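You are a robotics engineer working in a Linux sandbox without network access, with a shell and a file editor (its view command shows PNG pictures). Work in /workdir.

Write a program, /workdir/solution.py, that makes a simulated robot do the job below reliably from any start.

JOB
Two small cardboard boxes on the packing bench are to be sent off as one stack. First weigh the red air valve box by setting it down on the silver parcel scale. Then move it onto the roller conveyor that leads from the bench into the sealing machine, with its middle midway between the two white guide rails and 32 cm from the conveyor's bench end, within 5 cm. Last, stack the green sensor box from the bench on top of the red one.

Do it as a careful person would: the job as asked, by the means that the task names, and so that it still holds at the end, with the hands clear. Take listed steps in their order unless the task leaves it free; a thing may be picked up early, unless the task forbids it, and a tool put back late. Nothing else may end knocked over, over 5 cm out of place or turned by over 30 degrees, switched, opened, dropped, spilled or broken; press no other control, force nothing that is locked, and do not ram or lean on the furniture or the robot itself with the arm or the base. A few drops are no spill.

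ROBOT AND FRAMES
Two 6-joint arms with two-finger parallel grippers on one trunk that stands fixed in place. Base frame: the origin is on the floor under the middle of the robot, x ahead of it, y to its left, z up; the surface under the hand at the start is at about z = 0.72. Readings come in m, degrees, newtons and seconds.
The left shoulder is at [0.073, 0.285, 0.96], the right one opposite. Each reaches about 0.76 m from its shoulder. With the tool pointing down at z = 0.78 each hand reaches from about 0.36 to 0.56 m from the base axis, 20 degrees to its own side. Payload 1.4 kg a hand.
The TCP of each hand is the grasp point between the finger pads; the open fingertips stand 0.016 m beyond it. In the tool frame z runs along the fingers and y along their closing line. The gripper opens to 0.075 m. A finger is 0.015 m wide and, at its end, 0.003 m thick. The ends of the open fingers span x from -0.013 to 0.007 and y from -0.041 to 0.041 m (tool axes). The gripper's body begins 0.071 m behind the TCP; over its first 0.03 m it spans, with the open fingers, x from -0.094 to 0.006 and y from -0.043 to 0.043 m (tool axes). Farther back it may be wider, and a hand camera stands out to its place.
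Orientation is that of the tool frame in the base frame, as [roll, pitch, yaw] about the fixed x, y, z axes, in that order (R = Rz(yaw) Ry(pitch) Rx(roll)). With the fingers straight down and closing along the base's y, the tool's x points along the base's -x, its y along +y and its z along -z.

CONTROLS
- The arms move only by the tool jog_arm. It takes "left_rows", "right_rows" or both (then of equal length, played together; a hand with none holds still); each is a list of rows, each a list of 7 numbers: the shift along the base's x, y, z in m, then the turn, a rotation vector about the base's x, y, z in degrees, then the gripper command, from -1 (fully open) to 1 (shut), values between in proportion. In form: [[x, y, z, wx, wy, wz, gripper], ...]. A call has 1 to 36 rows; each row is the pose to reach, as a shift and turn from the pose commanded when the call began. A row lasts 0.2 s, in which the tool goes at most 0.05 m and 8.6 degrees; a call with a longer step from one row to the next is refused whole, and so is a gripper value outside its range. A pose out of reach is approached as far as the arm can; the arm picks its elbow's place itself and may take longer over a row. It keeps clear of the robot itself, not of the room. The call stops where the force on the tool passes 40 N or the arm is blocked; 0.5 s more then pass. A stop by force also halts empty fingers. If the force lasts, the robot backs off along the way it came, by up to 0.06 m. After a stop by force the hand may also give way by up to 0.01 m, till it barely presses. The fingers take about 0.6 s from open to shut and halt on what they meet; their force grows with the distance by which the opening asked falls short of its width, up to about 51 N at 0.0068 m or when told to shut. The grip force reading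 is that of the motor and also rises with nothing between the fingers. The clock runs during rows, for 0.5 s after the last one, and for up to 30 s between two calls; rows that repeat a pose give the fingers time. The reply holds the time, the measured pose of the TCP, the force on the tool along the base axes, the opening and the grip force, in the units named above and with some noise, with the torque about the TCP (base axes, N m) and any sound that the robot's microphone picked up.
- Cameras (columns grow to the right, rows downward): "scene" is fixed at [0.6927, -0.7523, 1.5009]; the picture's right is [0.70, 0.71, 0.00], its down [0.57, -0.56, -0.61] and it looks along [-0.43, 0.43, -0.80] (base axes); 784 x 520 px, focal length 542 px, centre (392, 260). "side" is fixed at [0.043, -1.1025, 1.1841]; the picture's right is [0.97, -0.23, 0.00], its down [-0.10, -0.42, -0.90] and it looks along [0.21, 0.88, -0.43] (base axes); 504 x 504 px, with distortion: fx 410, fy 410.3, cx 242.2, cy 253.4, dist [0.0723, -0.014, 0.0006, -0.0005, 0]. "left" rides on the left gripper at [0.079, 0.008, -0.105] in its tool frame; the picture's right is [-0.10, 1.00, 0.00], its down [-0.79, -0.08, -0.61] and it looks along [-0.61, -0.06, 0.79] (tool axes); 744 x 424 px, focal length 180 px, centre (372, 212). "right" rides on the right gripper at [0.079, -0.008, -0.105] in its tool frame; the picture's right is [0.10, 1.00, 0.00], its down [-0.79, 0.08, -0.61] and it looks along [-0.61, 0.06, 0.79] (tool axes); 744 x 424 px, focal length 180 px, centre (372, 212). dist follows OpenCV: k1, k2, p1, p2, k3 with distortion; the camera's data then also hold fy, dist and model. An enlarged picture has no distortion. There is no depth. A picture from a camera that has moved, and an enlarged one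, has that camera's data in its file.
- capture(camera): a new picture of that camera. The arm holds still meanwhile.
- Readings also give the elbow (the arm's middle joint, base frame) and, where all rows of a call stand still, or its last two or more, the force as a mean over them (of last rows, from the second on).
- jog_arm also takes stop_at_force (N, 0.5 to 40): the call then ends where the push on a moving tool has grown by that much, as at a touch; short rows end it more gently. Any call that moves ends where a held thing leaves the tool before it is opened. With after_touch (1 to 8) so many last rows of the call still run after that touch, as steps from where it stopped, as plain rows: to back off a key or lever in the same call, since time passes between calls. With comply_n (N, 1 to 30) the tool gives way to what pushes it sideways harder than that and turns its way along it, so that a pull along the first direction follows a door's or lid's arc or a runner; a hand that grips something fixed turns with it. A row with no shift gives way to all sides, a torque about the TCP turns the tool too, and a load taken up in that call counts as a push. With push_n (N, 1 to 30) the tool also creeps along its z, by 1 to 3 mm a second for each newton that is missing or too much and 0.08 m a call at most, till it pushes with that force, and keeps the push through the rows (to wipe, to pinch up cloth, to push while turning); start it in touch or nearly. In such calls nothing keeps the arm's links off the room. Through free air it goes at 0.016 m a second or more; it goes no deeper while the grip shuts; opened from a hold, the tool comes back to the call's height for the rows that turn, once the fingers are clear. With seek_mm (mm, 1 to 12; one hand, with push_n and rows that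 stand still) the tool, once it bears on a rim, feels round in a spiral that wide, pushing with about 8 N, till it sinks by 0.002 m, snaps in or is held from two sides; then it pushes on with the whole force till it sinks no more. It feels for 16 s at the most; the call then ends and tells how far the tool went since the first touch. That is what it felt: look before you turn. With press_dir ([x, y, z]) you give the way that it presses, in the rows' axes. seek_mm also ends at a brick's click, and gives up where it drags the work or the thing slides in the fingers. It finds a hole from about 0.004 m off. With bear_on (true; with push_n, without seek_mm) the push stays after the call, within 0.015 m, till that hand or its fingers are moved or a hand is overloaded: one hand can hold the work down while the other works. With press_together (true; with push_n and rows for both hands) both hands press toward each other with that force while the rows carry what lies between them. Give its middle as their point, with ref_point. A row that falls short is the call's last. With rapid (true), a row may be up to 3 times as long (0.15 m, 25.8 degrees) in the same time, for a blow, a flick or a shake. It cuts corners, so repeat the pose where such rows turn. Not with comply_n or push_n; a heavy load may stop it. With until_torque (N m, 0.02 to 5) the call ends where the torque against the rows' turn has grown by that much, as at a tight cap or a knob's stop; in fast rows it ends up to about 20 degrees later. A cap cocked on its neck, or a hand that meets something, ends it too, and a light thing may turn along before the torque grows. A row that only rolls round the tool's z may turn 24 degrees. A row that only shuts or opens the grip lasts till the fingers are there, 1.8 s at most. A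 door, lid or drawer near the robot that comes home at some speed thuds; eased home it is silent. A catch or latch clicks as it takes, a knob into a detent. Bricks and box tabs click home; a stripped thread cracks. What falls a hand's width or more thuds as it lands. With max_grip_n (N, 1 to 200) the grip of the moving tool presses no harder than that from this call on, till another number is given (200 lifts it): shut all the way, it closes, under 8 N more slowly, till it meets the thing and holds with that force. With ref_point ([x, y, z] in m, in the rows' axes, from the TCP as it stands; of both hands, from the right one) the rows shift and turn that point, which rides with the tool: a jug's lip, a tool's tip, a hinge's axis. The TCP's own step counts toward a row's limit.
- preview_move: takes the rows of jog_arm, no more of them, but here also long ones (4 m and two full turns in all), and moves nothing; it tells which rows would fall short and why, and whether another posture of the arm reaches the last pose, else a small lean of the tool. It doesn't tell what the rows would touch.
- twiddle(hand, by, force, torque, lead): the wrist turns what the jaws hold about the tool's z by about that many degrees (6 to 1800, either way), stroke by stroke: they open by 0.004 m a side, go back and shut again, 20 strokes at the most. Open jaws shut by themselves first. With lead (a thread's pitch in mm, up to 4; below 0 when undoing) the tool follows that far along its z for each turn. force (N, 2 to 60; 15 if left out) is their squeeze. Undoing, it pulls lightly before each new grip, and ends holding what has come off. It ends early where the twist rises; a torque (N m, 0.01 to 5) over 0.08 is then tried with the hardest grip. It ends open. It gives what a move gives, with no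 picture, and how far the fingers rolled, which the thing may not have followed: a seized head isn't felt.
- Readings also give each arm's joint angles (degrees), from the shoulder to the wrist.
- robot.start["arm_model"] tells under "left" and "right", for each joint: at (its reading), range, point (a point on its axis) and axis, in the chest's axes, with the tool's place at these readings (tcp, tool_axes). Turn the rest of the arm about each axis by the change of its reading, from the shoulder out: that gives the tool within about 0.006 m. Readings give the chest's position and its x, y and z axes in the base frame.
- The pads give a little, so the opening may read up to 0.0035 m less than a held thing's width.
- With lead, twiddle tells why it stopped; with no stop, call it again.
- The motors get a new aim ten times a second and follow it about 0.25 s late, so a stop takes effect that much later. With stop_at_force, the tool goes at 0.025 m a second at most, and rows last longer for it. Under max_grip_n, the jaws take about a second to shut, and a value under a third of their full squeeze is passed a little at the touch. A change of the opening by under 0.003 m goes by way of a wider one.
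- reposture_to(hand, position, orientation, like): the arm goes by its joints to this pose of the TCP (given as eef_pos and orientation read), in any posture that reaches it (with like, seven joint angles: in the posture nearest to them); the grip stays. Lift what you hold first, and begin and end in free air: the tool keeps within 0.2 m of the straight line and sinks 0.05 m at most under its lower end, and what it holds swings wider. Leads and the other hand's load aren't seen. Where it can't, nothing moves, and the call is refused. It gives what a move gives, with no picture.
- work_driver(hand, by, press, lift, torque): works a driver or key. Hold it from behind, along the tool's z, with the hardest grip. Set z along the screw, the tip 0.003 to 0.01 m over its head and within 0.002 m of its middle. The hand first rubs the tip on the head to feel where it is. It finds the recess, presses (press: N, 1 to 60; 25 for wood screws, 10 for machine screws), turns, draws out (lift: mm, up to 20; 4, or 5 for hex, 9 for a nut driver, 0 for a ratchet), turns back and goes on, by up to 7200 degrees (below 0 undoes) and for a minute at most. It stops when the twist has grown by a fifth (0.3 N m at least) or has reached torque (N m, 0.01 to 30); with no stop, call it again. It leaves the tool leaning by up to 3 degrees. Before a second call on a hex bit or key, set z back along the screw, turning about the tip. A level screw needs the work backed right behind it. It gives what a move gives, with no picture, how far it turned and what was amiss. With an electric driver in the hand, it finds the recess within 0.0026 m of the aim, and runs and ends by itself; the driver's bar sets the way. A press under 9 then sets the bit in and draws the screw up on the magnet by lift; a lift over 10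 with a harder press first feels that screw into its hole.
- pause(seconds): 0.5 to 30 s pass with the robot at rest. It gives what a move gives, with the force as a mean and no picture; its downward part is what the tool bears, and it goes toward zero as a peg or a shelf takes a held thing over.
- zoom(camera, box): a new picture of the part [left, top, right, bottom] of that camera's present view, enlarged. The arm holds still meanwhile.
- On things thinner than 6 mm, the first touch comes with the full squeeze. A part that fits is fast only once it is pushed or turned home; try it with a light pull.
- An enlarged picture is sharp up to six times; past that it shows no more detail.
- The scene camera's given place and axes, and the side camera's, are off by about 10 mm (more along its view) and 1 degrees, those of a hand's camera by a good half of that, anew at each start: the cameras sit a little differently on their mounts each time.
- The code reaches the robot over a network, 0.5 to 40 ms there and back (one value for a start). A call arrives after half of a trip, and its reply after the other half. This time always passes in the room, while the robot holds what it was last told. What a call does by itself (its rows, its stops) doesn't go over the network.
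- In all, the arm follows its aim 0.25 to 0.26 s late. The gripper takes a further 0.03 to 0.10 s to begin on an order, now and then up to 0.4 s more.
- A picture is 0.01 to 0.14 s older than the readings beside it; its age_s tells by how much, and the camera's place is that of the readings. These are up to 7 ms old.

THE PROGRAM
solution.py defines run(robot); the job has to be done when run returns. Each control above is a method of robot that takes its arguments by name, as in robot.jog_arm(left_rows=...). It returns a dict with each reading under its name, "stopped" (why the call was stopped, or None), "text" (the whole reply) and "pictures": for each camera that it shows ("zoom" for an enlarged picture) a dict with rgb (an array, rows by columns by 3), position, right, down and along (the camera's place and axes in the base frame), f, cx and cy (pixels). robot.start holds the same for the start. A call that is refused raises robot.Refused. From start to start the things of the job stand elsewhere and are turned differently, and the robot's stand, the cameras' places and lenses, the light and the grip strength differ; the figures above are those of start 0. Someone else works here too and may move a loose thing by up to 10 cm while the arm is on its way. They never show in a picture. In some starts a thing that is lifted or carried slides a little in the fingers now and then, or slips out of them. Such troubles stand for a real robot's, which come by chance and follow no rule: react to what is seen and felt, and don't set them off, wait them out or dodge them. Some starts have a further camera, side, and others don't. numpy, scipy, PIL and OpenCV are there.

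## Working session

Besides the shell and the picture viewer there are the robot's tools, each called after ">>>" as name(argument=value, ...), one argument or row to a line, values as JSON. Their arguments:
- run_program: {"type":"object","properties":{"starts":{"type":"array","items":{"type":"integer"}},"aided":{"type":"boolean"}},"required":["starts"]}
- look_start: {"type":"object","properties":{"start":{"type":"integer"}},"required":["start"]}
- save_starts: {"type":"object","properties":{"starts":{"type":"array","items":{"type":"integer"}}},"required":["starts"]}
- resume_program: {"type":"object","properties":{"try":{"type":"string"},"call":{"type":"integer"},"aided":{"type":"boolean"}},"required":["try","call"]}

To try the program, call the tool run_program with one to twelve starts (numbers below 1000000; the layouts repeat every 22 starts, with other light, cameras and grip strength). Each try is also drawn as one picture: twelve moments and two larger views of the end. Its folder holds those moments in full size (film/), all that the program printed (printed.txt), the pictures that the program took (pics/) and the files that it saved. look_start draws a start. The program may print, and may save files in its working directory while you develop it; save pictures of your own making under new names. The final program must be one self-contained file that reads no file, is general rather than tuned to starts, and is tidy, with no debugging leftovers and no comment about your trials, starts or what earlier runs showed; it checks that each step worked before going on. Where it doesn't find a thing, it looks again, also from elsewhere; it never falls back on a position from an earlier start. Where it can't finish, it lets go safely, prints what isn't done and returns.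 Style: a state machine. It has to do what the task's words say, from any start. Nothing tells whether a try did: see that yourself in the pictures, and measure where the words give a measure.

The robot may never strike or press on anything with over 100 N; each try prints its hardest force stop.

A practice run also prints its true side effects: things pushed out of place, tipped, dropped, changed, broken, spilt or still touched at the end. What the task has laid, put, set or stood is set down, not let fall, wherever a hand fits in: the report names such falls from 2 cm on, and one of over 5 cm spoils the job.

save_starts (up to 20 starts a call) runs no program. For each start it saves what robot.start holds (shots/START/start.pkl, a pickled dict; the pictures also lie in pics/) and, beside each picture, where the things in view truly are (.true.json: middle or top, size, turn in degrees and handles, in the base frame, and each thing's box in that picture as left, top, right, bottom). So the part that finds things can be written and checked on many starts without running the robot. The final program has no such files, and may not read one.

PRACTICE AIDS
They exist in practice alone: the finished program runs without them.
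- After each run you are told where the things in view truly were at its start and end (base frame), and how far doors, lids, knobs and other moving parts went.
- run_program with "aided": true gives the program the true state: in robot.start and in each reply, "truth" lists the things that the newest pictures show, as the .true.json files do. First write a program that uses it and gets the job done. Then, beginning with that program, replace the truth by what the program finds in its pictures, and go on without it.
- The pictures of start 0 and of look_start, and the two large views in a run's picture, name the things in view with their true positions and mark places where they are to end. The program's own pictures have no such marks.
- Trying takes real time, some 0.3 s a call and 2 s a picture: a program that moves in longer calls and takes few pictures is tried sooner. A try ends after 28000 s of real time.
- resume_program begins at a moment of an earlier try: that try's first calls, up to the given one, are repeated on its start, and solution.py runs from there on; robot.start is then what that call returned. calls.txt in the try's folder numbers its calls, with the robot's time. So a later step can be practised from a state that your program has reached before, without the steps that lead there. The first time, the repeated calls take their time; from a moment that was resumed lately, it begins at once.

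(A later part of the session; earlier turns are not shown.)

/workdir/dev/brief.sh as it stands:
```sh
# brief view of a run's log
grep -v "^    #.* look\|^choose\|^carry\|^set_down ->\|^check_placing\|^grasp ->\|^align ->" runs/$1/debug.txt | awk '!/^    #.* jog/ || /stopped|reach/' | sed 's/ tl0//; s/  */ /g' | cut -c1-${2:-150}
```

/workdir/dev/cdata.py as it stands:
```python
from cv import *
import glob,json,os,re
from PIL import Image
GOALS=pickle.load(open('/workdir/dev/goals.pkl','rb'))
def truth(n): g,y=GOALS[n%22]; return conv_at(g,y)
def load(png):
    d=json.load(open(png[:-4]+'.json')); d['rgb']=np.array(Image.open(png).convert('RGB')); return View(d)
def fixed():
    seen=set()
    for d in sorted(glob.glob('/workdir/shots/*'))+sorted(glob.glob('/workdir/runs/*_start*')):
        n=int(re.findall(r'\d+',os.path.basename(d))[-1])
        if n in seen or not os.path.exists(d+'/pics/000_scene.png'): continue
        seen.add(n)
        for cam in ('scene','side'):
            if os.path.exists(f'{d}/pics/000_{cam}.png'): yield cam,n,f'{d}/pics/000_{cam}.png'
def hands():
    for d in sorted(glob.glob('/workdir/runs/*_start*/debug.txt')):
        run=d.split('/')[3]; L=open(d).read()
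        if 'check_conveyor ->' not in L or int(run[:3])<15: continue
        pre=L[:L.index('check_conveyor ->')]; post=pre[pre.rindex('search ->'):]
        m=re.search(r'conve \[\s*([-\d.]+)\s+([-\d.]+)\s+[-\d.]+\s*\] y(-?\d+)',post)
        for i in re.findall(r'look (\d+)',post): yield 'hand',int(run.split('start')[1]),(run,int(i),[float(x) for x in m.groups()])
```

>>> run_program(
  starts=[1082,1068,1042,1011,1043,1051],
)

```text
start 1082: the program ran to its end; ended at 127 s after 105 calls; force stops 0; side effects: none; picture: runs/042_start1082/film.png
truly, at the start (base frame, m): parts pack middle [0.417, -0.289, 0.747], turned 93.0 degrees; parcel scale pan top [0.423, -0.5, 0.74], turned 90.0 degrees; infeed conveyor top [0.025, -0.536, 0.72], turned 90.0 degrees; parts pack middle [0.548, -0.278, 0.742], turned 168.0 degrees; measuring jug middle [0.45, 0.18, 0.794], turned 70.0 degrees; parcel scale middle [0.441, -0.5, 0.731], turned 90.0 degrees; second infeed roller middle [0.247, -0.568, 0.698], turned to 0.0 degrees (shut 0.0, open 360.0); first infeed roller middle [0.308, -0.568, 0.698], turned to 0.0 degrees (shut 0.0, open 360.0); third infeed roller middle [0.185, -0.568, 0.698], turned to 0.0 degrees (shut 0.0, open 360.0); parcel scale tare button middle [0.527, -0.445, 0.741], slid to -0.0 (shut 0.0, open 0.002); fourth infeed roller middle [0.124, -0.568, 0.698], turned to 0.0 degrees (shut 0.0, open 360.0); fifth infeed roller middle [0.062, -0.568, 0.698], turned to 0.0 degrees (shut 0.0, open 360.0)
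truly, at the end (base frame, m): parts pack middle [0.032, -0.539, 0.745], turned -1.0 degrees; parcel scale pan top [0.423, -0.5, 0.74], turned 90.0 degrees; parts pack middle [0.032, -0.543, 0.79], turned -1.0 degrees; pen pot middle [0.43, 0.59, 0.771], turned 90.0 degrees; measuring jug middle [0.45, 0.18, 0.794], turned 70.0 degrees; parcel scale middle [0.441, -0.5, 0.731], turned 90.0 degrees; spray bottle trigger middle [0.595, 0.558, 0.947], turned to -0.0 degrees (shut 0.0, open 20.0); parcel scale tare button middle [0.527, -0.445, 0.741], slid to -0.0 (shut 0.0, open 0.002); first infeed roller middle [0.308, -0.568, 0.698], turned to 0.0 degrees (shut 0.0, open 360.0); second infeed roller middle [0.247, -0.568, 0.698], turned to 0.0 degrees (shut 0.0, open 360.0); third infeed roller middle [0.185, -0.568, 0.698], turned to 0.0 degrees (shut 0.0, open 360.0); fourth infeed roller middle [0.124, -0.568, 0.698], turned to 0.0 degrees (shut 0.0, open 360.0); spray bottle middle [0.63, 0.57, 0.857], turned 20.0 degrees
truly, parts that move: second infeed roller turns from 0 (shut) to 360 (open) degrees: 0 at the start, 0 to 0 on the way, 0 at the end; first infeed roller turns from 0 (shut) to 360 (open) degrees: 0 at the start, 0 to 0 on the way, 0 at the end; third infeed roller turns from 0 (shut) to 360 (open) degrees: 0 at the start, 0 to 0 on the way, 0 at the end; parcel scale tare button slides from 0 (shut) to 2 (open) mm: -0 at the start, -0 to -0 on the way, -0 at the end; fourth infeed roller turns from 0 (shut) to 360 (open) degrees: 0 at the start, 0 to 0 on the way, 0 at the end; fifth infeed roller turns from 0 (shut) to 360 (open) degrees: 0 at the start, 0 to 0 on the way, -0 at the end; spray bottle trigger turns from 0 (shut) to 20 (open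) degrees: -0 at the start, -0 to -0 on the way, -0 at the end; sixth infeed roller turns from 0 (shut) to 360 (open) degrees: 0 at the start, 0 to 0 on the way, -0 at the end
The red box is weighed.
Done: the red box is weighed and lies on the conveyor, with the green box on top.

start 1068: the program ran to its end; ended at 188 s after 155 calls; force stops 0; side effects: none; picture: runs/042_start1068/film.png
truly, at the start (base frame, m): parts pack middle [0.485, -0.245, 0.747], turned 114.0 degrees; parcel scale pan top [0.562, -0.482, 0.74], turned 90.0 degrees; infeed conveyor top [0.125, -0.586, 0.72], turned 90.0 degrees; parts pack middle [0.683, -0.16, 0.742], turned -72.0 degrees; measuring jug middle [0.55, 0.13, 0.794], turned 70.0 degrees; third infeed roller middle [0.285, -0.618, 0.698], turned to 0.0 degrees (shut 0.0, open 360.0); fourth infeed roller middle [0.224, -0.618, 0.698], turned to 0.0 degrees (shut 0.0, open 360.0); second infeed roller middle [0.347, -0.618, 0.698], turned to 0.0 degrees (shut 0.0, open 360.0); fifth infeed roller middle [0.162, -0.618, 0.698], turned to 0.0 degrees (shut 0.0, open 360.0); first infeed roller middle [0.408, -0.618, 0.698], turned to 0.0 degrees (shut 0.0, open 360.0); sixth infeed roller middle [0.101, -0.618, 0.698], turned to 0.0 degrees (shut 0.0, open 360.0); parcel scale middle [0.58, -0.482, 0.731], turned 90.0 degrees; seventh infeed roller middle [0.04, -0.618, 0.698], turned to 0.0 degrees (shut 0.0, open 360.0)
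truly, at the end (base frame, m): parts pack middle [0.132, -0.589, 0.745], turned 1.0 degrees; parcel scale pan top [0.562, -0.482, 0.74], turned 90.0 degrees; infeed conveyor top [0.125, -0.586, 0.72], turned 90.0 degrees; parts pack middle [0.136, -0.588, 0.79], turned -178.0 degrees; pen pot middle [0.53, 0.54, 0.771], turned 90.0 degrees; third infeed roller middle [0.285, -0.618, 0.698], turned to 0.0 degrees (shut 0.0, open 360.0); parcel scale middle [0.58, -0.482, 0.731], turned 90.0 degrees; fourth infeed roller middle [0.224, -0.618, 0.698], turned to 0.0 degrees (shut 0.0, open 360.0); second infeed roller middle [0.347, -0.618, 0.698], turned to 0.0 degrees (shut 0.0, open 360.0)
truly, parts that move: third infeed roller turns from 0 (shut) to 360 (open) degrees: 0 at the start, 0 to 0 on the way, 0 at the end; fourth infeed roller turns from 0 (shut) to 360 (open) degrees: 0 at the start, 0 to 0 on the way, 0 at the end; second infeed roller turns from 0 (shut) to 360 (open) degrees: 0 at the start, 0 to 0 on the way, 0 at the end; fifth infeed roller turns from 0 (shut) to 360 (open) degrees: 0 at the start, 0 to 0 on the way, -0 at the end; first infeed roller turns from 0 (shut) to 360 (open) degrees: 0 at the start, 0 to 0 on the way, 0 at the end; sixth infeed roller turns from 0 (shut) to 360 (open) degrees: 0 at the start, 0 to 0 on the way, 0 at the end; seventh infeed roller turns from 0 (shut) to 360 (open) degrees: 0 at the start, 0 to 0 on the way, 0 at the end; eighth infeed roller turns from 0 (shut) to 360 (open) degrees: 0 at the start, 0 to 0 on the way, 0 at the end
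The red box is weighed.
Done: the red box is weighed and lies on the conveyor, with the green box on top.

start 1042: the program ran to its end; ended at 135 s after 106 calls; force stops 0; side effects: none; picture: runs/042_start1042/film.png
truly, at the start (base frame, m): parts pack middle [0.442, -0.379, 0.747], turned 24.0 degrees; parcel scale pan top [0.512, -0.538, 0.74], turned 90.0 degrees; infeed conveyor top [0.075, -0.536, 0.72], turned 90.0 degrees; parts pack middle [0.597, -0.248, 0.742], turned 16.0 degrees; second infeed roller middle [0.297, -0.568, 0.698], turned to 0.0 degrees (shut 0.0, open 360.0); first infeed roller middle [0.358, -0.568, 0.698], turned to 0.0 degrees (shut 0.0, open 360.0); third infeed roller middle [0.235, -0.568, 0.698], turned to 0.0 degrees (shut 0.0, open 360.0); fourth infeed roller middle [0.174, -0.568, 0.698], turned to 0.0 degrees (shut 0.0, open 360.0); measuring jug middle [0.5, 0.18, 0.794], turned 70.0 degrees; parcel scale middle [0.53, -0.538, 0.731], turned 90.0 degrees; fifth infeed roller middle [0.112, -0.568, 0.698], turned to 0.0 degrees (shut 0.0, open 360.0); parcel scale tare button middle [0.616, -0.483, 0.741], slid to -0.0 (shut 0.0, open 0.002); sixth infeed roller middle [0.051, -0.568, 0.698], turned to 0.0 degrees (shut 0.0, open 360.0); seventh infeed roller middle [-0.011, -0.568, 0.698], turned to 0.0 degrees (shut 0.0, open 360.0)
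truly, at the end (base frame, m): parts pack middle [0.099, -0.528, 0.745], turned -180.0 degrees; parcel scale pan top [0.512, -0.538, 0.74], turned 90.0 degrees; infeed conveyor top [0.075, -0.536, 0.72], turned 90.0 degrees; parts pack middle [0.097, -0.527, 0.79], turned 1.0 degrees; pen pot middle [0.48, 0.59, 0.771], turned 90.0 degrees; measuring jug middle [0.5, 0.18, 0.794], turned 70.0 degrees; second infeed roller middle [0.297, -0.568, 0.698], turned to 0.0 degrees (shut 0.0, open 360.0); third infeed roller middle [0.235, -0.568, 0.698], turned to 0.0 degrees (shut 0.0, open 360.0); first infeed roller middle [0.358, -0.568, 0.698], turned to 0.0 degrees (shut 0.0, open 360.0); fourth infeed roller middle [0.174, -0.568, 0.698], turned to -12.6 degrees (shut 0.0, open 360.0); spray bottle trigger middle [0.645, 0.558, 0.947], turned to -0.0 degrees (shut 0.0, open 20.0); fifth infeed roller middle [0.112, -0.568, 0.698], turned to 0.0 degrees (shut 0.0, open 360.0); parcel scale middle [0.53, -0.538, 0.731], turned 90.0 degrees
truly, parts that move: second infeed roller turns from 0 (shut) to 360 (open) degrees: 0 at the start, 0 to 0 on the way, 0 at the end; first infeed roller turns from 0 (shut) to 360 (open) degrees: 0 at the start, 0 to 0 on the way, 0 at the end; third infeed roller turns from 0 (shut) to 360 (open) degrees: 0 at the start, 0 to 0 on the way, 0 at the end; fourth infeed roller turns from 0 (shut) to 360 (open) degrees: 0 at the start, -12.6 to 0 on the way, -12.6 at the end; fifth infeed roller turns from 0 (shut) to 360 (open) degrees: 0 at the start, 0 to 0 on the way, 0 at the end; parcel scale tare button slides from 0 (shut) to 2 (open) mm: -0 at the start, -0 to -0 on the way, -0 at the end; sixth infeed roller turns from 0 (shut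) to 360 (open) degrees: 0 at the start, 0 to 0 on the way, -0 at the end; seventh infeed roller turns from 0 (shut) to 360 (open) degrees: 0 at the start, 0 to 0 on the way, 0 at the end
The red box is weighed.
Done: the red box is weighed and lies on the conveyor, with the green box on top.

start 1011: the program ran to its end; ended at 130 s after 103 calls; force stops 0; side effects: none; picture: runs/042_start1011/film.png
truly, at the start (base frame, m): parts pack middle [0.461, -0.155, 0.747], turned 66.0 degrees; parcel scale pan top [0.512, -0.498, 0.74], turned 90.0 degrees; infeed conveyor top [0.075, -0.586, 0.72], turned 90.0 degrees; parts pack middle [0.673, -0.198, 0.742], turned -28.0 degrees; parcel scale middle [0.53, -0.498, 0.731], turned 90.0 degrees; parcel scale tare button middle [0.616, -0.443, 0.741], slid to -0.0 (shut 0.0, open 0.002); first infeed roller middle [0.358, -0.618, 0.698], turned to 0.0 degrees (shut 0.0, open 360.0); measuring jug middle [0.5, 0.13, 0.794], turned 70.0 degrees; second infeed roller middle [0.297, -0.618, 0.698], turned to 0.0 degrees (shut 0.0, open 360.0); third infeed roller middle [0.235, -0.618, 0.698], turned to 0.0 degrees (shut 0.0, open 360.0); fourth infeed roller middle [0.174, -0.618, 0.698], turned to 0.0 degrees (shut 0.0, open 360.0); fifth infeed roller middle [0.112, -0.618, 0.698], turned to 0.0 degrees (shut 0.0, open 360.0)
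truly, at the end (base frame, m): parts pack middle [0.082, -0.592, 0.745], turned -2.0 degrees; parcel scale pan top [0.512, -0.498, 0.74], turned 90.0 degrees; infeed conveyor top [0.075, -0.586, 0.72], turned 90.0 degrees; parts pack middle [0.072, -0.592, 0.79], turned 178.0 degrees; pen pot middle [0.48, 0.54, 0.771], turned 90.0 degrees; spray bottle trigger middle [0.646, 0.507, 0.947], turned to -0.0 degrees (shut 0.0, open 20.0); parcel scale middle [0.53, -0.498, 0.731], turned 90.0 degrees; measuring jug middle [0.5, 0.13, 0.794], turned 70.0 degrees; second infeed roller middle [0.297, -0.618, 0.698], turned to 0.0 degrees (shut 0.0, open 360.0); third infeed roller middle [0.235, -0.618, 0.698], turned to 0.0 degrees (shut 0.0, open 360.0); first infeed roller middle [0.358, -0.618, 0.698], turned to 0.0 degrees (shut 0.0, open 360.0); parcel scale tare button middle [0.616, -0.443, 0.741], slid to -0.0 (shut 0.0, open 0.002); fourth infeed roller middle [0.174, -0.618, 0.698], turned to 0.0 degrees (shut 0.0, open 360.0)
truly, parts that move: parcel scale tare button slides from 0 (shut) to 2 (open) mm: -0 at the start, -0 to -0 on the way, -0 at the end; first infeed roller turns from 0 (shut) to 360 (open) degrees: 0 at the start, 0 to 0 on the way, 0 at the end; second infeed roller turns from 0 (shut) to 360 (open) degrees: 0 at the start, 0 to 0 on the way, 0 at the end; third infeed roller turns from 0 (shut) to 360 (open) degrees: 0 at the start, 0 to 0 on the way, 0 at the end; fourth infeed roller turns from 0 (shut) to 360 (open) degrees: 0 at the start, 0 to 0 on the way, 0 at the end; fifth infeed roller turns from 0 (shut) to 360 (open) degrees: 0 at the start, 0 to 0 on the way, 0 at the end; spray bottle trigger turns from 0 (shut) to 20 (open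) degrees: -0 at the start, -0 to -0 on the way, -0 at the end; sixth infeed roller turns from 0 (shut) to 360 (open) degrees: 0 at the start, 0 to 0 on the way, 0 at the end
The red box is weighed.
Done: the red box is weighed and lies on the conveyor, with the green box on top.

start 1043: the program ran to its end; ended at 153 s after 120 calls; force stops 0; side effects: none; picture: runs/042_start1043/film.png
truly, at the start (base frame, m): parts pack middle [0.517, -0.263, 0.747], turned 75.0 degrees; parcel scale pan top [0.562, -0.444, 0.74], turned 90.0 degrees; infeed conveyor top [0.125, -0.537, 0.72], turned 90.0 degrees; parts pack middle [0.683, -0.16, 0.742], turned -100.0 degrees; third infeed roller middle [0.285, -0.568, 0.698], turned to 0.0 degrees (shut 0.0, open 360.0); second infeed roller middle [0.347, -0.568, 0.698], turned to 0.0 degrees (shut 0.0, open 360.0); measuring jug middle [0.55, 0.18, 0.794], turned 70.0 degrees; fourth infeed roller middle [0.224, -0.568, 0.698], turned to 0.0 degrees (shut 0.0, open 360.0); first infeed roller middle [0.408, -0.568, 0.698], turned to 0.0 degrees (shut 0.0, open 360.0); fifth infeed roller middle [0.162, -0.568, 0.698], turned to 0.0 degrees (shut 0.0, open 360.0); parcel scale middle [0.58, -0.444, 0.731], turned 90.0 degrees; sixth infeed roller middle [0.101, -0.568, 0.698], turned to 0.0 degrees (shut 0.0, open 360.0); parcel scale tare button middle [0.666, -0.389, 0.741], slid to -0.0 (shut 0.0, open 0.002); seventh infeed roller middle [0.039, -0.568, 0.698], turned to 0.0 degrees (shut 0.0, open 360.0)
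truly, at the end (base frame, m): parts pack middle [0.13, -0.534, 0.745], turned 0.0 degrees; parcel scale pan top [0.562, -0.444, 0.74], turned 90.0 degrees; infeed conveyor top [0.125, -0.537, 0.72], turned 90.0 degrees; parts pack middle [0.13, -0.532, 0.79], turned 179.0 degrees; third infeed roller middle [0.285, -0.568, 0.698], turned to 0.0 degrees (shut 0.0, open 360.0); pen pot middle [0.53, 0.59, 0.771], turned 90.0 degrees; fourth infeed roller middle [0.224, -0.568, 0.698], turned to 0.0 degrees (shut 0.0, open 360.0); second infeed roller middle [0.347, -0.568, 0.698], turned to 0.0 degrees (shut 0.0, open 360.0); fifth infeed roller middle [0.162, -0.568, 0.698], turned to -0.0 degrees (shut 0.0, open 360.0); first infeed roller middle [0.408, -0.568, 0.698], turned to 0.0 degrees (shut 0.0, open 360.0); parcel scale middle [0.58, -0.444, 0.731], turned 90.0 degrees; measuring jug middle [0.55, 0.18, 0.794], turned 70.0 degrees; sixth infeed roller middle [0.101, -0.568, 0.698], turned to -0.0 degrees (shut 0.0, open 360.0)
truly, parts that move: third infeed roller turns from 0 (shut) to 360 (open) degrees: 0 at the start, 0 to 0 on the way, 0 at the end; second infeed roller turns from 0 (shut) to 360 (open) degrees: 0 at the start, 0 to 0 on the way, 0 at the end; fourth infeed roller turns from 0 (shut) to 360 (open) degrees: 0 at the start, 0 to 0 on the way, 0 at the end; first infeed roller turns from 0 (shut) to 360 (open) degrees: 0 at the start, 0 to 0 on the way, 0 at the end; fifth infeed roller turns from 0 (shut) to 360 (open) degrees: 0 at the start, 0 to 0 on the way, -0 at the end; sixth infeed roller turns from 0 (shut) to 360 (open) degrees: 0 at the start, 0 to 0 on the way, -0 at the end; parcel scale tare button slides from 0 (shut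) to 2 (open) mm: -0 at the start, -0 to -0 on the way, -0 at the end; seventh infeed roller turns from 0 (shut) to 360 (open) degrees: 0 at the start, 0 to 0 on the way, 0 at the end
The red box is weighed.
Done: the red box is weighed and lies on the conveyor, with the green box on top.

start 1051: the program ran to its end; ended at 123 s after 101 calls; force stops 0; side effects: none; picture: runs/042_start1051/film.png
truly, at the start (base frame, m): parts pack middle [0.498, -0.182, 0.747], turned -75.0 degrees; parcel scale pan top [0.529, -0.45, 0.74], turned 90.0 degrees; infeed conveyor top [0.125, -0.487, 0.72], turned 90.0 degrees; parts pack middle [0.612, -0.213, 0.742], turned 23.0 degrees; second infeed roller middle [0.347, -0.518, 0.698], turned to 0.0 degrees (shut 0.0, open 360.0); third infeed roller middle [0.285, -0.518, 0.698], turned to 0.0 degrees (shut 0.0, open 360.0); first infeed roller middle [0.408, -0.518, 0.698], turned to 0.0 degrees (shut 0.0, open 360.0); parcel scale middle [0.547, -0.45, 0.731], turned 90.0 degrees; fourth infeed roller middle [0.224, -0.518, 0.698], turned to 0.0 degrees (shut 0.0, open 360.0); fifth infeed roller middle [0.162, -0.518, 0.698], turned to 0.0 degrees (shut 0.0, open 360.0); parcel scale tare button middle [0.633, -0.395, 0.741], slid to -0.0 (shut 0.0, open 0.002); sixth infeed roller middle [0.101, -0.518, 0.698], turned to 0.0 degrees (shut 0.0, open 360.0); measuring jug middle [0.55, 0.23, 0.794], turned 70.0 degrees; seventh infeed roller middle [0.039, -0.518, 0.698], turned to 0.0 degrees (shut 0.0, open 360.0)
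truly, at the end (base frame, m): parts pack middle [0.132, -0.501, 0.745], turned 179.0 degrees; parcel scale pan top [0.529, -0.45, 0.74], turned 90.0 degrees; infeed conveyor top [0.125, -0.487, 0.72], turned 90.0 degrees; parts pack middle [0.13, -0.499, 0.79], turned -1.0 degrees; third infeed roller middle [0.285, -0.518, 0.698], turned to 0.0 degrees (shut 0.0, open 360.0); fourth infeed roller middle [0.224, -0.518, 0.698], turned to 0.0 degrees (shut 0.0, open 360.0); second infeed roller middle [0.347, -0.518, 0.698], turned to 0.0 degrees (shut 0.0, open 360.0); fifth infeed roller middle [0.162, -0.518, 0.698], turned to -0.0 degrees (shut 0.0, open 360.0); first infeed roller middle [0.408, -0.518, 0.698], turned to 0.0 degrees (shut 0.0, open 360.0); measuring jug middle [0.55, 0.23, 0.794], turned 70.0 degrees; sixth infeed roller middle [0.101, -0.518, 0.698], turned to 0.0 degrees (shut 0.0, open 360.0); parcel scale middle [0.547, -0.45, 0.731], turned 90.0 degrees; pen pot middle [0.53, 0.64, 0.771], turned 90.0 degrees; seventh infeed roller middle [0.039, -0.518, 0.698], turned to 0.0 degrees (shut 0.0, open 360.0)
truly, parts that move: second infeed roller turns from 0 (shut) to 360 (open) degrees: 0 at the start, 0 to 0 on the way, 0 at the end; third infeed roller turns from 0 (shut) to 360 (open) degrees: 0 at the start, 0 to 0 on the way, 0 at the end; first infeed roller turns from 0 (shut) to 360 (open) degrees: 0 at the start, 0 to 0 on the way, 0 at the end; fourth infeed roller turns from 0 (shut) to 360 (open) degrees: 0 at the start, 0 to 0 on the way, 0 at the end; fifth infeed roller turns from 0 (shut) to 360 (open) degrees: 0 at the start, 0 to 0 on the way, -0 at the end; parcel scale tare button slides from 0 (shut) to 2 (open) mm: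 -0 at the start, -0 to -0 on the way, -0 at the end; sixth infeed roller turns from 0 (shut) to 360 (open) degrees: 0 at the start, 0 to 0 on the way, 0 at the end; seventh infeed roller turns from 0 (shut) to 360 (open) degrees: 0 at the start, 0 to 0 on the way, 0 at the end
The red box is weighed.
Done: the red box is weighed and lies on the conveyor, with the green box on top.
```

```bash
cd /workdir && python dev/t_s2.py | grep -v "^0[23]" | head -30; python dev/t_g2.py 42; sh dev/brief.sh 042_start1042 150 | tail -42
```

```text
100 max tilt pct [ 4.   6.   8.6  9.7 13.8] median norm [ 1.4  2.7  4.8  6.1 13.8] spread [ 2.7  4.4  6.9  8.2 13.6]
red [0.7 2.6 4.1]
green [0.9 3.  4.3]
scale [1.2 3.2 3.8]
040_start4 13.8 [ 0.7 13.8] 13.6
040_start0 7 g7/0q90 g8/0q94 g8/0q90 g6/0q81 g7/0q89 g7/0q90 g7/0q88
040_start10 3 r5/0q99 g5/0q96 g8/0q97
040_start11 6 r6/90q89 r40/90q70 r40/90q70 r9/90q86 g5/0q85 g7/0q86
040_start4 142 g6/0q97 r8/0q92 r7/0q89 g6/0q88 r8/0q98 r9/0q99 r9/0q99 r9/0q99 r9/0q97 r7/0q98 g9/0q99 g11/0q97
042_start1042 3 r3q99 g3q94 g5q90
042_start1011 red grasp offsets [-0.2 -0.9  0.5  1.5] z [746] dF [-1.2]
042_start1011 red grasp offsets [ 4.3 -2.9 -1.6  2.2] z [787, 774, 773] dF [1.9 1.3 1.3]
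042_start1011 gre grasp offsets [-5.1  0.7 -0.9 -0.2] z [763] dF [0.]
042_start1042 red grasp offsets [-0.6  0.4 -2.5  1.1] z [746] dF [2.2]
042_start1042 red grasp offsets [-0.4  2.   0.5  0.9] z [790, 770] dF [2.5 1.3]
042_start1042 gre grasp offsets [-2.6 -1.5  0.5 -0. ] z [750, 756] dF [-0.7 -1.8]
042_start1043 red grasp offsets [ 1.6 -2.  -0.6  2.6] z [747] dF [0.5]
042_start1043 red grasp offsets [ 2.7  1.  -0.3  1. ] z [766] dF [0.]
042_start1043 gre grasp offsets [-0.7  4.3  1.   0.4] z [746] dF [-0.7]
042_start1051 red grasp offsets [ 6.8 -0.7  0.8  0.1] z [750] dF [-0.5]
042_start1051 red grasp offsets [ 1.9 -2.1  1.7  1.4] z [772] dF [1.1]
042_start1051 gre back_off offsets [-24.8] z [] dF []
042_start1051 gre grasp offsets [ 1.9  2.6  2.3 -0. ] z [755] dF [0.9]
042_start1068 red grasp offsets [ 0.4 -0.1 -0.3 -1.7] z [751, 744, 745, 745] dF [ 2.4  3.2  0.  -1.3]
042_start1068 red grasp offsets [-3.4  1.5  0.1  0.5] z [751, 744, 747, 750] dF [ 1.5 -0.1 -0.4  0.1]
042_start1068 red grasp offsets [-2.   0.4 -1.2  0.7] z [770] dF [-0.8]
042_start1068 gre grasp offsets [ 3.2 -4.4 -1.8 -0.9] z [747, 743, 743, 748] dF [-1.   0.9 -2.5  0. ]
042_start1082 red grasp offsets [-3.1 -0.1  1.9 -5.3] z [746] dF [-0.2]
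042_start1082 red grasp offsets [-3.6 -1.9  2.9 -4.7] z [767, 766] dF [2.1 1.5]
042_start1082 gre grasp offsets [-1.7  1.3  0.6  3.4] z [745, 746] dF [0.1 1.4]
 held [ 2.2 0.8 -1.4] [ 0.4 -0.7 -0. ] q [93. 93.]
 confirm True 0.66 scale [ 525.7 -558.1 740. ] y2 l0
 target [ 525.7 -558.1 765. ] -135 scale
 #37 jog r 1 p [ 525.8 -560.3 848.5] F [ 5. -3.3 -4.6] o 75.0 0.1 ['right hand out of reach, appro:row 1 (row 1: joint 4 at its end (1 is at the shoul
 #38 jog r 1 p [ 516.4 -553.1 858.6] F [ 4.8 -4. -3.5] o 75.0 0.0 ['right hand out of reach, appro:row 1 (row 1: joint 4 at its end (1 is at the shoul
 sight True red b [ 525.2 -559.2 765. ] y-135 l0 q [93.3 93.3] tilt [1.2 3.8 0. ] sag 6.5
 sight True red b [ 524.1 -560.5 765. ] y-135 l0 q [97.5 97.5] tilt [1. 3.5 0. ] sag 5.5
approach -> align hold [-0. 0. 1.7] [-0. 0. 10.]
 sight True red b [ 522.9 -558.9 765. ] y-135 l0 q [99.3 99.3] tilt [1.3 4.1 0. ] sag 4.4
 sight True red b [ 523.3 -556.9 765. ] y-135 l0 q [96.8 96.8] tilt [1.3 5.2 0. ] sag 4.4
 sight True red b [ 523.6 -556.3 765. ] y-135 l0 q [95.5 95.5] tilt [1.4 4.9 0. ] sag 5.6
 sight True red b [ 523.1 -557. 765. ] y-135 l0 q [97.6 97.6] tilt [1.4 6.4 0. ] sag 4.0
 held [ 0.2 -0.3 -2. ] [ -1. -10.4 -0.1] q [97.7 97.7]
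 target [ 73.1 -555.7 745. ] -179 conveyor
 target [ 73.1 -555.7 745. ] -179 conveyor
 held [ 0.5 0.1 -2.2] [-1.9 -9.8 -0.4] q [99.4 99.4]
 confirm True 0.38 conve [ 66.8 -552. 720. ] y1 l0
 target [ 73. -551.9 745. ] -179 conveyor
 sight True red b [ 70.6 -550.5 746. ] y-179 l3 q [98.9 98.9] tilt [1.4 6.4 0. ] sag 4.0
 near red b 1.0 [ 111.1 -528.8 742.5]
 conv q 0.48 [ 82.8 -536.3 713.8] 0.4
 near red b 1.0 [ 87.3 -537.9 749.3]
 conv q 0.51 [ 66.4 -549.7 727. ] 0.9
check_delivery -> choose 
 sight True green [ 600.6 -239.2 742. ] y15 l0 q [100. 100.] tilt [2.2 7.2 0. ] sag 5.4
approach -> align hold [ 0. -0. 6.1] [ -0. 0. -20.]
 sight True green [ 601.2 -240.1 742. ] y15 l0 q [95.4 95.4] tilt [2.3 6.9 0. ] sag 6.2
 sight True green [ 601.5 -240.8 742. ] y15 l0 q [94.8 94.8] tilt [2.4 6.8 0. ] sag 6.7
 sight True green [ 601.7 -240.8 742. ] y15 l0 q [94.9 94.9] tilt [2.2 6.7 0. ] sag 7.2
 sight True green [ 603.1 -241.4 742. ] y15 l0 q [82.2 82.2] tilt [0.9 6.3 0. ] sag 9.1
 held [ 2.4 -0.1 4. ] [-1.5 20.1 -0.3] q [73.4 73.4]
 target [ 70.6 -550.5 791. ] 1 red box
 held [ 2.5 -0.3 3.4] [-1.5 19.6 -0.2] q [61.7 61.7]
 sight True red b [ 81.2 -551.4 745. ] y-179 l0 q [99.6 99.6] tilt [1.7 6.9 0. ] sag 13.3
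 target [ 81.2 -551.4 790. ] 1 red box
 held [ 2.4 -0.6 2.9] [-0.9 19.4 0.3] q [64.7 64.7]
 confirm True 0.99 red b [ 83.8 -550.6 745. ] y-179 l0
 target [ 83.8 -550.6 790. ] 1 red box
 sight True green [ 76. -549.5 787.7] y1 l3 q [94.2 94.2] tilt [1.7 6.8 0. ] sag 9.9
 sight True green [ 76. -550.1 787.9] y1 l5 q [90.3 90.3] tilt [1.7 6.8 0. ] sag 9.9
 sight True red b [ 76.3 -550.7 745. ] y180 l0 q [99.1 99.1] tilt [1.7 6.3 0. ] sag 7.4
finish -> None red b [ 76.3 -550.7 745. ] y180 l0 green [ 76. -550.1 787.9] y1 l5 scale [ 525.7 -558.1 740. ] y2 l0 conve [ 66.8 -552. 720. ] y1 l0 
```

```bash
cd /workdir && grep -- "->" runs/042_start1068/debug.txt | cut -c1-110
```

```text
search -> check_conveyor red b [ 478. -239.  747.] y113 l0 green [ 676.5 -154.8  742. ] y-72 l0 scale [ 554.1 
check_conveyor -> choose red b [ 486.3 -255.5  747. ] y113 l0 green [ 684.9 -171.3  742. ] y-72 l0 scale [ 562
choose -> approach 
approach -> align hold [-0.   0.   1.7] [180.   0.  10.]
align -> grasp 
grasp -> carry 
carry -> set_down 
set_down -> check_placing 
check_placing -> choose 
choose -> approach 
approach -> align hold [-0.   0.   1.1] [180.  -0. -20.]
align -> grasp 
grasp -> carry 
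carry -> set_down 
set_down -> check_placing 
check_placing -> choose 
choose -> approach 
approach -> align hold [-0.  -0.   1.1] [180.  -0. -20.]
align -> grasp 
grasp -> carry 
carry -> set_down 
set_down -> check_placing 
check_placing -> choose 
choose -> check_delivery 
check_delivery -> choose 
choose -> approach 
approach -> draw_nearer drag 3.3 [-133.2  -43.2    0. ] [35.2 11.4 17.6] [-162.   50.  180.]
draw_nearer -> choose 
choose -> approach 
approach -> align hold [-0.  0.  5.] [-0.  0.  0.]
align -> grasp 
grasp -> carry 
carry -> set_down 
set_down -> check_placing 
check_placing -> choose 
choose -> finish 
finish -> None red b [ 128.4 -609.1  745. ] y-4 l0 green [ 129.  -609.1  790. ] y180 l0 scale [ 565.7 -494.4  
```

```bash
cd /workdir && ls runs/042_start1042 | head; ls runs | tail -60 | tr '\n' ' '; for d in runs/03[2-9]_*/ runs/04*_*/; do [ -f $d/debug.txt ] && awk -v d=$d '/check_placing ->/{s=""} /near red|conv q/{s=s" |"$0} /^check_delivery/{gsub(/  */," ",s); print d, s, $3}' $d/debug.txt; done | sed 's/runs\///; s/near red b//g; s/conv q/c/g' | cut -c1-190
```

```text
calls.txt
debug.txt
film
film.png
pics
printed.txt
solution.py
views.pkl
030_start1102 030_start1103 030_start1104 030_start1105 030_start1106 030_start1107 030_start1108 030_start1109 030_start1110 031_start1104 031_start1105 033_start1045 033_start1047 033_start1104 033_start1105 034_start1059 034_start1070 034_start1104 034_start1105 035_start1111 035_start1112 035_start1113 035_start1114 035_start1115 035_start1116 035_start1117 035_start1118 035_start1119 035_start1120 035_start1121 036_start1112 038_start1043 038_start1050 038_start1070 038_start1082 038_start1091 038_start1094 038_start1112 038_start1119 039_start1051 039_start1056 039_start1058 039_start1082 039_start1088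 039_start1105 039_start1112 039_start1119 040_start0 040_start10 040_start11 040_start18 040_start4 040_start7 041_start4 042_start1011 042_start1042 042_start1043 042_start1051 042_start1068 042_start1082 033_start1045/  |  0.95 [ 28.5 -539.4 739.1] | c 0.45 [ 19.9 -532.2 713. ] -0.3 |  0.98 [ 33.1 -541.3 766.5] | c 0.37 [ 13.4 -522.7 733.3] 0.3 choose
033_start1047/  |  0.98 [ 397.2 -318.5 747.9] | c 0.36 [ 378.5 -312.9 726.1] 45.5 |  0.99 [ 381.6 -322.2 742.4] | c 0.69 [ 365.6 -325.2 714.8] 45.6 choose
033_start1104/  |  0.86 [ 35.2 -532.8 740.3] | c 0.74 [ 29.2 -525.9 712.3] -0.7 choose
033_start1105/  |  0.97 [531.9 -91.2 743.1] | c 0.97 [527. -97.9 707.5] 89.7 choose
034_start1059/  |  0.99 [ 405.2 -298. 744.1] | c 0.92 [ 360.8 -348. 720. ] 44.8 check_conveyor
034_start1059/  |  1.0 [ 362. -341.5 744.2] | c 0.92 [ 360.8 -348. 720. ] 44.8 choose
034_start1070/  |  0.95 [ 82.7 -550.1 745.1] | c 0.77 [ 86.8 -588.6 726.4] 0.8 check_conveyor
034_start1070/  |  0.95 [ 84.6 -592.6 744.5] | c 0.76 [ 86.8 -588.6 726.4] 0.8 choose
034_start1104/  |  0.85 [ 35.3 -568.1 740.2] | c 0.73 [ 29.1 -525.8 712.1] -0.7 check_conveyor
034_start1104/  |  0.87 [ 35. -531.4 740.4] | c 0.73 [ 29.2 -525.9 712.3] -0.7 choose
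034_start1105/  |  0.93 [ 519.2 -149.3 743.9] | c 0.97 [527. -97.8 707.5] 89.7 check_conveyor
034_start1105/  |  0.92 [524.7 -83.8 743.7] | c 0.98 [527. -97.8 707.5] 89.7 choose
036_start1112/  |  0.87 [ 143.9 -582. 722.3] | c 0.74 [ 142.1 -582.8 704.9] -0.5 choose
038_start1043/  |  0.98 [ 126. -542.2 743.5] | c 0.79 [ 108.5 -547.1 706.4] 0.4 choose
038_start1050/  |  0.93 [ 353. -300.7 743. ] | c 0.7 [ 348.2 -323.4 714.1] 45.6 choose
038_start1070/  |  0.97 [ 84.7 -593. 744.6] | c 0.77 [ 86.8 -588.6 726.3] 0.8 choose
038_start1082/  | c 0.61 [ 55.8 -562.7 704.3] 0.3 |  0.4 [ 24.4 -513.5 743.4] | c 0.62 [ 23.4 -529. 715.6] -0.6 choose
038_start1091/  |  0.91 [ 376.9 -325.3 743.4] | c 0.9 [ 385.7 -342. 715.7] 45.3 choose
038_start1094/  |  0.99 [ 363.8 -308.9 764.6] | c 0.67 [ 358.4 -318.2 737.4] 45.9 choose
038_start1112/  |  0.94 [ 141.5 -579.9 721.7] | c 0.75 [ 142.2 -582.9 705.2] -0.5 choose
039_start1051/  |  0.96 [ 116.8 -525.5 746.2] | c 0.65 [ 116.7 -510.5 727.2] 0.7 choose
039_start1056/  |  0.95 [ 0.4 -536.6 745.6] | c 0.71 [ 6.9 -529.6 728.9] 0.2 choose
039_start1058/  |  0.95 [ 90.1 -541.7 742.7] | c 0.83 [ 67.8 -542.3 707. ] 1.0 choose
039_start1082/  | c 0.59 [ 55.8 -562.7 704.3] 0.3 |  0.39 [ 21.9 -518. 743.6] | c 0.61 [ 23.3 -529. 715.5] -0.6 choose
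039_start1088/  |  0.93 [ 122.4 -565.6 720.7] | c 0.64 [ 138.1 -540.7 711.3] 2.9 choose
039_start1105/  |  0.98 [531.8 -89.2 743. ] | c 0.97 [527. -97.8 707.5] 89.7 choose
039_start1112/  |  0.92 [ 144.5 -583.7 723.4] | c 0.76 [ 142.6 -583.2 705.9] -0.5 choose
039_start1119/  |  0.95 [ 12.6 -670.3 717.9] | c 0.85 [ 27.9 -670.5 703.9] -1.0 choose
040_start0/  |  0.98 [ 102.8 -561.1 745.8] | c 0.77 [ 32.8 -551. 720.3] -0.5 check_conveyor
040_start0/  |  0.98 [ 40.6 -551.7 745.5] | c 0.77 [ 32.8 -551. 720.3] -0.5 choose
040_start10/  |  0.97 [ 124.1 -544.2 744.8] | c 0.53 [ 117. -545.2 717.1] -0.3 |  1.0 [ 107.5 -542. 746.9] | c 0.54 [ 105.3 -540.8 722.5] 0.8 choose
040_start11/  |  0.99 [ 31.1 -525.4 745.9] | c 0.59 [ 28.7 -521.5 726.5] 0.3 |  0.7 [ 45.6 -544.2 746.5] | c 0.68 [ 22. -547.4 724.2] 0.4 choose
040_start18/  |  0.99 [ 47.1 -533.4 742. ] | c 0.47 [ 44. -533.2 713.9] 0.6 |  0.99 [ 27.2 -530.6 743.7] | c 0.53 [ 23.1 -533.5 717.7] -0.1 choose
040_start4/  |  0.99 [ 40.5 -537.7 744.2] | c 0.63 [ 33.1 -538.9 719.7] 0.4 choose
040_start4/  |  0.99 [ 38.2 -531.2 744.2] | c 0.63 [ 33.1 -538.9 719.7] 0.4 choose
040_start4/  |  0.99 [ 39.6 -508.4 744.2] | c 0.63 [ 33.2 -538.9 719.8] 0.4 choose
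040_start4/  choose
040_start7/  |  0.98 [ 19.8 -503.1 743.1] | c 0.71 [ 8.7 -502.6 710.7] -0.4 choose
041_start4/  |  0.99 [ 39.4 -538.1 744.2] | c 0.63 [ 33.1 -538.9 719.8] 0.4 choose
042_start1011/  |  0.94 [ 69. -606.8 728.7] | c 0.77 [ 71.6 -598.3 714.1] 0.8 choose
042_start1042/  |  1.0 [ 111.1 -528.8 742.5] | c 0.48 [ 82.8 -536.3 713.8] 0.4 |  1.0 [ 87.3 -537.9 749.3] | c 0.51 [ 66.4 -549.7 727. ] 0.9 choose
042_start1043/  |  0.98 [ 126.6 -543. 743.4] | c 0.79 [ 108.5 -547.1 706.3] 0.4 choose
042_start1051/  |  0.96 [ 116.7 -524.7 746.1] | c 0.65 [ 116.7 -510.5 727.2] 0.7 choose
042_start1068/  |  0.84 [ 116.2 -585.7 744.8] | c 0.68 [ 117.2 -577.7 726.1] -0.0 choose
042_start1082/  | c 0.6 [ 55.8 -562.7 704.3] 0.3 |  0.39 [ 24.6 -515.9 743.3] | c 0.61 [ 23.3 -529. 715.5] -0.6 choose
```

```bash
cd /workdir && cat src/e_conveyor.py
```

```text
# ------------------------------------------------------------------------------------ conveyor

# The conveyor's frame lies in the roller tops at the bench end, midway between the guide rails,
# with x toward the bench.
ROLLER_Z = 0.72
ROLLER_PITCH, ROLLER_RADIUS = 0.0615, 0.022
ROLLERS = -0.037 - ROLLER_PITCH * np.arange(9)
BENCH_END = line_points([-0.005, -0.25, 0.002], [-0.005, 0.2, 0.002], -X, 40)
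RAIL_X = np.array([-0.55, -0.50, -0.34, -0.025])
RAIL_Y = np.array([0.166, 0.167, 0.198, 0.212])
RAIL_HALF, RAIL_LOW, RAIL_HIGH = 0.004, 0.011, 0.039
GOAL = np.array([-0.32, 0.0, 0.0])


def roller_outlines(eye, places):
    """Points and normals along the far side of each roller, as seen from a place."""
    lines = []
    for x in places:
        axis = np.array([x, 0, -ROLLER_RADIUS])
        sight = (axis - eye) * [1, 0, 1]
        away = np.copysign(1, sight[0])
        lean = 90 + np.degrees(np.arcsin(min(ROLLER_RADIUS / np.linalg.norm(sight), 1)))
        edge = axis + ROLLER_RADIUS * turn(-away * lean * Y) @ unit(sight)
        lines.append(line_points(edge - 0.15 * Y, edge + 0.15 * Y, away * X, 9))
    return tuple(map(np.concatenate, zip(*lines)))


def rail_outline(eye, side):
    """Points and normals along both outlines of one guide rail, as seen from a place."""
    x = np.linspace(RAIL_X[0] + 0.01, RAIL_X[-1] - 0.01, 44)
    y = side * np.interp(x, RAIL_X, RAIL_Y)
    points = [np.stack([x, y + face * RAIL_HALF,
                        np.where(face * (eye[1] - y) > RAIL_HALF, RAIL_LOW, RAIL_HIGH)], axis=1)
              for face in (-1, 1)]
    return np.concatenate(points), np.repeat([-Y, Y], len(x), axis=0)


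def groove(view, pose):
    """How clearly, from 0 to 1, a dark groove runs across the conveyor at a pose's origin."""
    x, y = np.meshgrid(np.linspace(-0.046, 0.034, 41), np.linspace(-0.17, 0.17, 35))
    lines = pose.apply(np.stack([x, y, np.full_like(x, -0.006)], axis=-1))
    seen = view.sees(lines.reshape(-1, 3), 2).reshape(x.shape).all(axis=1)
    if seen.sum() < 6:
        return 0.0
    light = np.log(View.sample(view.grey, view.project(lines))[seen] + 15)
    banks = np.minimum(light[:, :20].max(axis=1), light[:, 21:].max(axis=1))
    return np.clip((np.percentile(banks - light[:, 12:29].min(axis=1), 15) - 0.1) / 0.4, 0, 1)


def guess_conveyor(view, near, within, bench, cell=0.005):
    """The pose at which a field of evenly spaced stripes ends, toward a place on the bench."""
    def stripes(frame):
        rgb, seen = view.plan(frame.shifted(-0.01 * Z), within + 0.35, cell)
        light = np.log(rgb.mean(axis=2) + 15)
        return (light - cv2.GaussianBlur(light, (0, 0), 0.025 / cell)) * seen, seen

    detail, _ = stripes(Pose.level(near[0], near[1], ROLLER_Z, 0))
    fx, fy = np.meshgrid(*[np.fft.fftfreq(1024, cell)] * 2)
    spectrum = np.abs(np.fft.fft2(np.tanh(detail / 0.2), fx.shape))
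    peak = np.argmax(spectrum * (np.abs(np.hypot(fx, fy) * ROLLER_PITCH - 1) < 0.12))
    template = np.ones((int(0.52 / cell), int(0.7 / cell)), np.float32)
    template[:, int(0.55 / cell):] = -2
    guesses = []
    for flip in (0, 180):
        frame = Pose.level(near[0], near[1], ROLLER_Z, heading([fx.flat[peak], fy.flat[peak]]) + flip)
        detail, seen = stripes(frame)
        wave = detail * np.exp(2j * np.pi * np.arange(len(seen)) * cell / ROLLER_PITCH)
        blur = (0.015 / cell, 0.025 / cell)
        share = np.abs(ndimage.gaussian_filter(wave, blur)) / np.sqrt(
            ndimage.gaussian_filter(detail ** 2, blur) + 0.05 ** 2)
        striped = np.clip((share - 0.35) / 0.15, -0.5, 1) * seen
        match = cv2.matchTemplate(striped.astype(np.float32), template, cv2.TM_CCORR)
        x, y = (np.array(cv2.minMaxLoc(match)[3]) - len(seen) // 2) * cell + [0.53, 0.31]
        guesses.append(frame @ Pose.level(x, y, 0, 0))
    return max(guesses, key=lambda pose: pose.inverse().apply(bench)[0])


def refine_conveyor(view, guess, roughly=True):
    """Fits the rollers, then finds the rails along them and, for a rough guess, the bench end."""
    def rollers(pose, reach, places=ROLLERS):
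        outlines = roller_outlines(pose.inverse().apply(view.camera.p), places)
        return [edges_across(view, pose, *outlines, reach, "drop")]

    def rails(pose, reach):
        eye = pose.inverse().apply(view.camera.p)
        return [edges_across(view, pose, *rail_outline(eye, side), reach, "drop") for side in (-1, 1)]

    def whole(pose, reach):
        bench_end = edges_across(view, pose, *BENCH_END, reach, "drop")
        return rollers(pose, reach) + [bench_end] + rails(pose, reach)

    def support(parts, within=1.6):
        return np.array([np.sum((np.abs(offsets) < within) * weights) / max(len(weights), 20)
                         for _, _, offsets, weights in parts])

    def slid(pose, axis, shifts):
        return [pose.shifted(pose.R @ axis * shift) for shift in shifts]

    def fit(start, measure, reaches):
        return fit_edges(view, start, measure, reaches, lambda pose: np.append(
            level(pose), (pose.p - start.p) @ start.R[:, 1] / 0.01))

    def ending_at(pose):
        pose = max(slid(pose, Y, np.arange(-0.15, 0.15, 0.004) / (1 if roughly else 5)),
                   key=lambda option: support(rails(option, 3), 2).sum())
        pose, _ = fit(pose, whole, reaches[1:])
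        quality = support(whole(pose, 3)) @ [0.2, 0.25, 0.275, 0.275]
        quality -= 0.3 * support(rollers(pose, 4, ROLLERS[:2] + 2 * ROLLER_PITCH), 3)[0]
        if roughly:     # the last groove lies at the bench end
            at_end, beyond = (groove(view, place) for place in slid(pose, X, (0, ROLLER_PITCH)))
            quality -= 0.1 * (1 - at_end) + 0.4 * beyond
        return Sighting(pose, float(quality))

    level = resting_prior(guess, *view.doubt)
    per_metre = view.f / np.linalg.norm(guess.apply(GOAL / 2) - view.camera.p)
    reaches = [max(length * per_metre, 2.5) for length in (0.02, 0.014, 0.008, 0.005)]
    fitted, _ = max((fit(start, rollers, reaches) for start in slid(guess, X, (-0.02, 0, 0.02))),
                    key=lambda result: result[1])
    return best_of(map(ending_at, slid(fitted, X, ROLLER_PITCH * np.arange(-2, 3) if roughly else [0])))


def find_conveyor(view, near, within, bench):
    return refine_conveyor(view, guess_conveyor(view, near, within, bench))
```

```bash
cd /workdir && cat dev/common.py; cat dev/cdata.py | head -40; ls runs/042_start1042/pics | grep -v right | head -20; cat runs/042_start1042/pics/*scene.json | tail -c 600; nproc; sed -n 1,40p src/b_view.py
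```

```text
import pickle, json, glob, numpy as np, cv2
from scipy.spatial.transform import Rotation as Rot
def load(s):
    return pickle.load(open(f'/workdir/shots/{s}/start.pkl','rb'))
_T={}
def truth(s):
    L=s%22
    if L in _T: return _T[L]
    th={}
    for k in range(L,1000,22):
        for f in glob.glob(f'/workdir/shots/{k}/pics/*.true.json'):
            for t in json.load(open(f))['things']:
                n=t['name']
                if n=='parts pack': n='red' if t['size'][0]>0.11 else 'green'
                th[n]=t
    _T[L]=th
    return th
from cv import *
import glob,json,os,re
from PIL import Image
GOALS=pickle.load(open('/workdir/dev/goals.pkl','rb'))
def truth(n): g,y=GOALS[n%22]; return conv_at(g,y)
def load(png):
    d=json.load(open(png[:-4]+'.json')); d['rgb']=np.array(Image.open(png).convert('RGB')); return View(d)
def fixed():
    seen=set()
    for d in sorted(glob.glob('/workdir/shots/*'))+sorted(glob.glob('/workdir/runs/*_start*')):
        n=int(re.findall(r'\d+',os.path.basename(d))[-1])
        if n in seen or not os.path.exists(d+'/pics/000_scene.png'): continue
        seen.add(n)
        for cam in ('scene','side'):
            if os.path.exists(f'{d}/pics/000_{cam}.png'): yield cam,n,f'{d}/pics/000_{cam}.png'
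def hands():
    for d in sorted(glob.glob('/workdir/runs/*_start*/debug.txt')):
        run=d.split('/')[3]; L=open(d).read()
        if 'check_conveyor ->' not in L or int(run[:3])<15: continue
        pre=L[:L.index('check_conveyor ->')]; post=pre[pre.rindex('search ->'):]
        m=re.search(r'conve \[\s*([-\d.]+)\s+([-\d.]+)\s+[-\d.]+\s*\] y(-?\d+)',post)
        for i in re.findall(r'look (\d+)',post): yield 'hand',int(run.split('start')[1]),(run,int(i),[float(x) for x in m.groups()])
000_left.json
000_left.png
000_scene.json
000_scene.png
000_side.json
000_side.png
001_scene.json
001_scene.png
002_zoom.json
002_zoom.png
003_side.json
003_side.png
088_scene.json
088_scene.png
089_side.json
089_side.png
{"position": [0.0618, -0.9567, 1.4713], "right": [0.9524, -0.3049, 0.0], "down": [-0.2158, -0.674, -0.7065], "along": [0.2154, 0.6729, -0.7077], "f": 621.1, "cx": 392.0, "cy": 260.0, "age_s": 0.065}{"position": [0.0618, -0.9567, 1.4713], "right": [0.9524, -0.3049, 0.0], "down": [-0.2158, -0.674, -0.7065], "along": [0.2154, 0.6729, -0.7077], "f": 621.1, "cx": 392.0, "cy": 260.0, "age_s": 0.089}{"position": [0.0618, -0.9567, 1.4713], "right": [0.9524, -0.3049, 0.0], "down": [-0.2158, -0.674, -0.7065], "along": [0.2154, 0.6729, -0.7077], "f": 621.1, "cx": 392.0, "cy": 260.0, "age_s": 0.065}2
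# ------------------------------------------------------------------------------------ pictures

class View:
    """A picture without distortion or colour cast, and the pinhole camera that took it."""

    def __init__(self, picture, like=None):
        rgb = np.asarray(picture["rgb"], np.float32)
        self.f, self.centre = picture["f"], np.array([picture["cx"], picture["cy"]]) - 0.5
        if picture.get("dist") is not None:
            ideal = np.array([[self.f, 0, self.centre[0]], [0, self.f, self.centre[1]], [0, 0, 1]])
            real = ideal.copy()
            real[1, 1] = picture.get("fy", self.f)
            rgb = cv2.undistort(rgb, real, np.asarray(picture["dist"], float), None, ideal)
        few = rgb[::4, ::4].reshape(-1, 3)
        neutral = few[(np.ptp(few, axis=1) < 0.25 * few.max(axis=1)) & (few.max(axis=1) < 245)]
        self.cast = like.cast if like else neutral.mean(axis=0) if len(neutral) > 100 else np.ones(3)
        self.rgb = rgb * (self.cast.mean() / self.cast).astype(np.float32)
        self.grey = self.rgb.mean(axis=2)
        self.size = np.array(rgb.shape[1::-1])
        self.hidden = np.zeros(self.grey.shape, bool)
        self.doubt = 0.003, 0.7     # how far heights and tilts may seem off in this view
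        axes = np.array([picture["right"], picture["down"], picture["along"]], float).T
        self.camera = Pose(picture["position"], Rotation.from_matrix(axes).as_matrix())

    def depth(self, points):
        return (np.asarray(points) - self.camera.p) @ self.camera.R[:, 2]

    def project(self, points):
        local = (np.asarray(points) - self.camera.p) @ self.camera.R
        return self.centre + self.f * local[..., :2] / np.maximum(local[..., 2:], 1e-3)

    def rays(self, pixels):
        flat = (np.asarray(pixels, float) - self.centre) / self.f
        return np.concatenate([flat, np.ones_like(flat[..., :1])], axis=-1) @ self.camera.R.T

    def on_plane(self, pixel, z):
        """Where the ray of a pixel comes down to height z, or None."""
        ray = self.rays(pixel)
        if ray[2] > -0.05 or z >= self.camera.p[2]:
            return None
```

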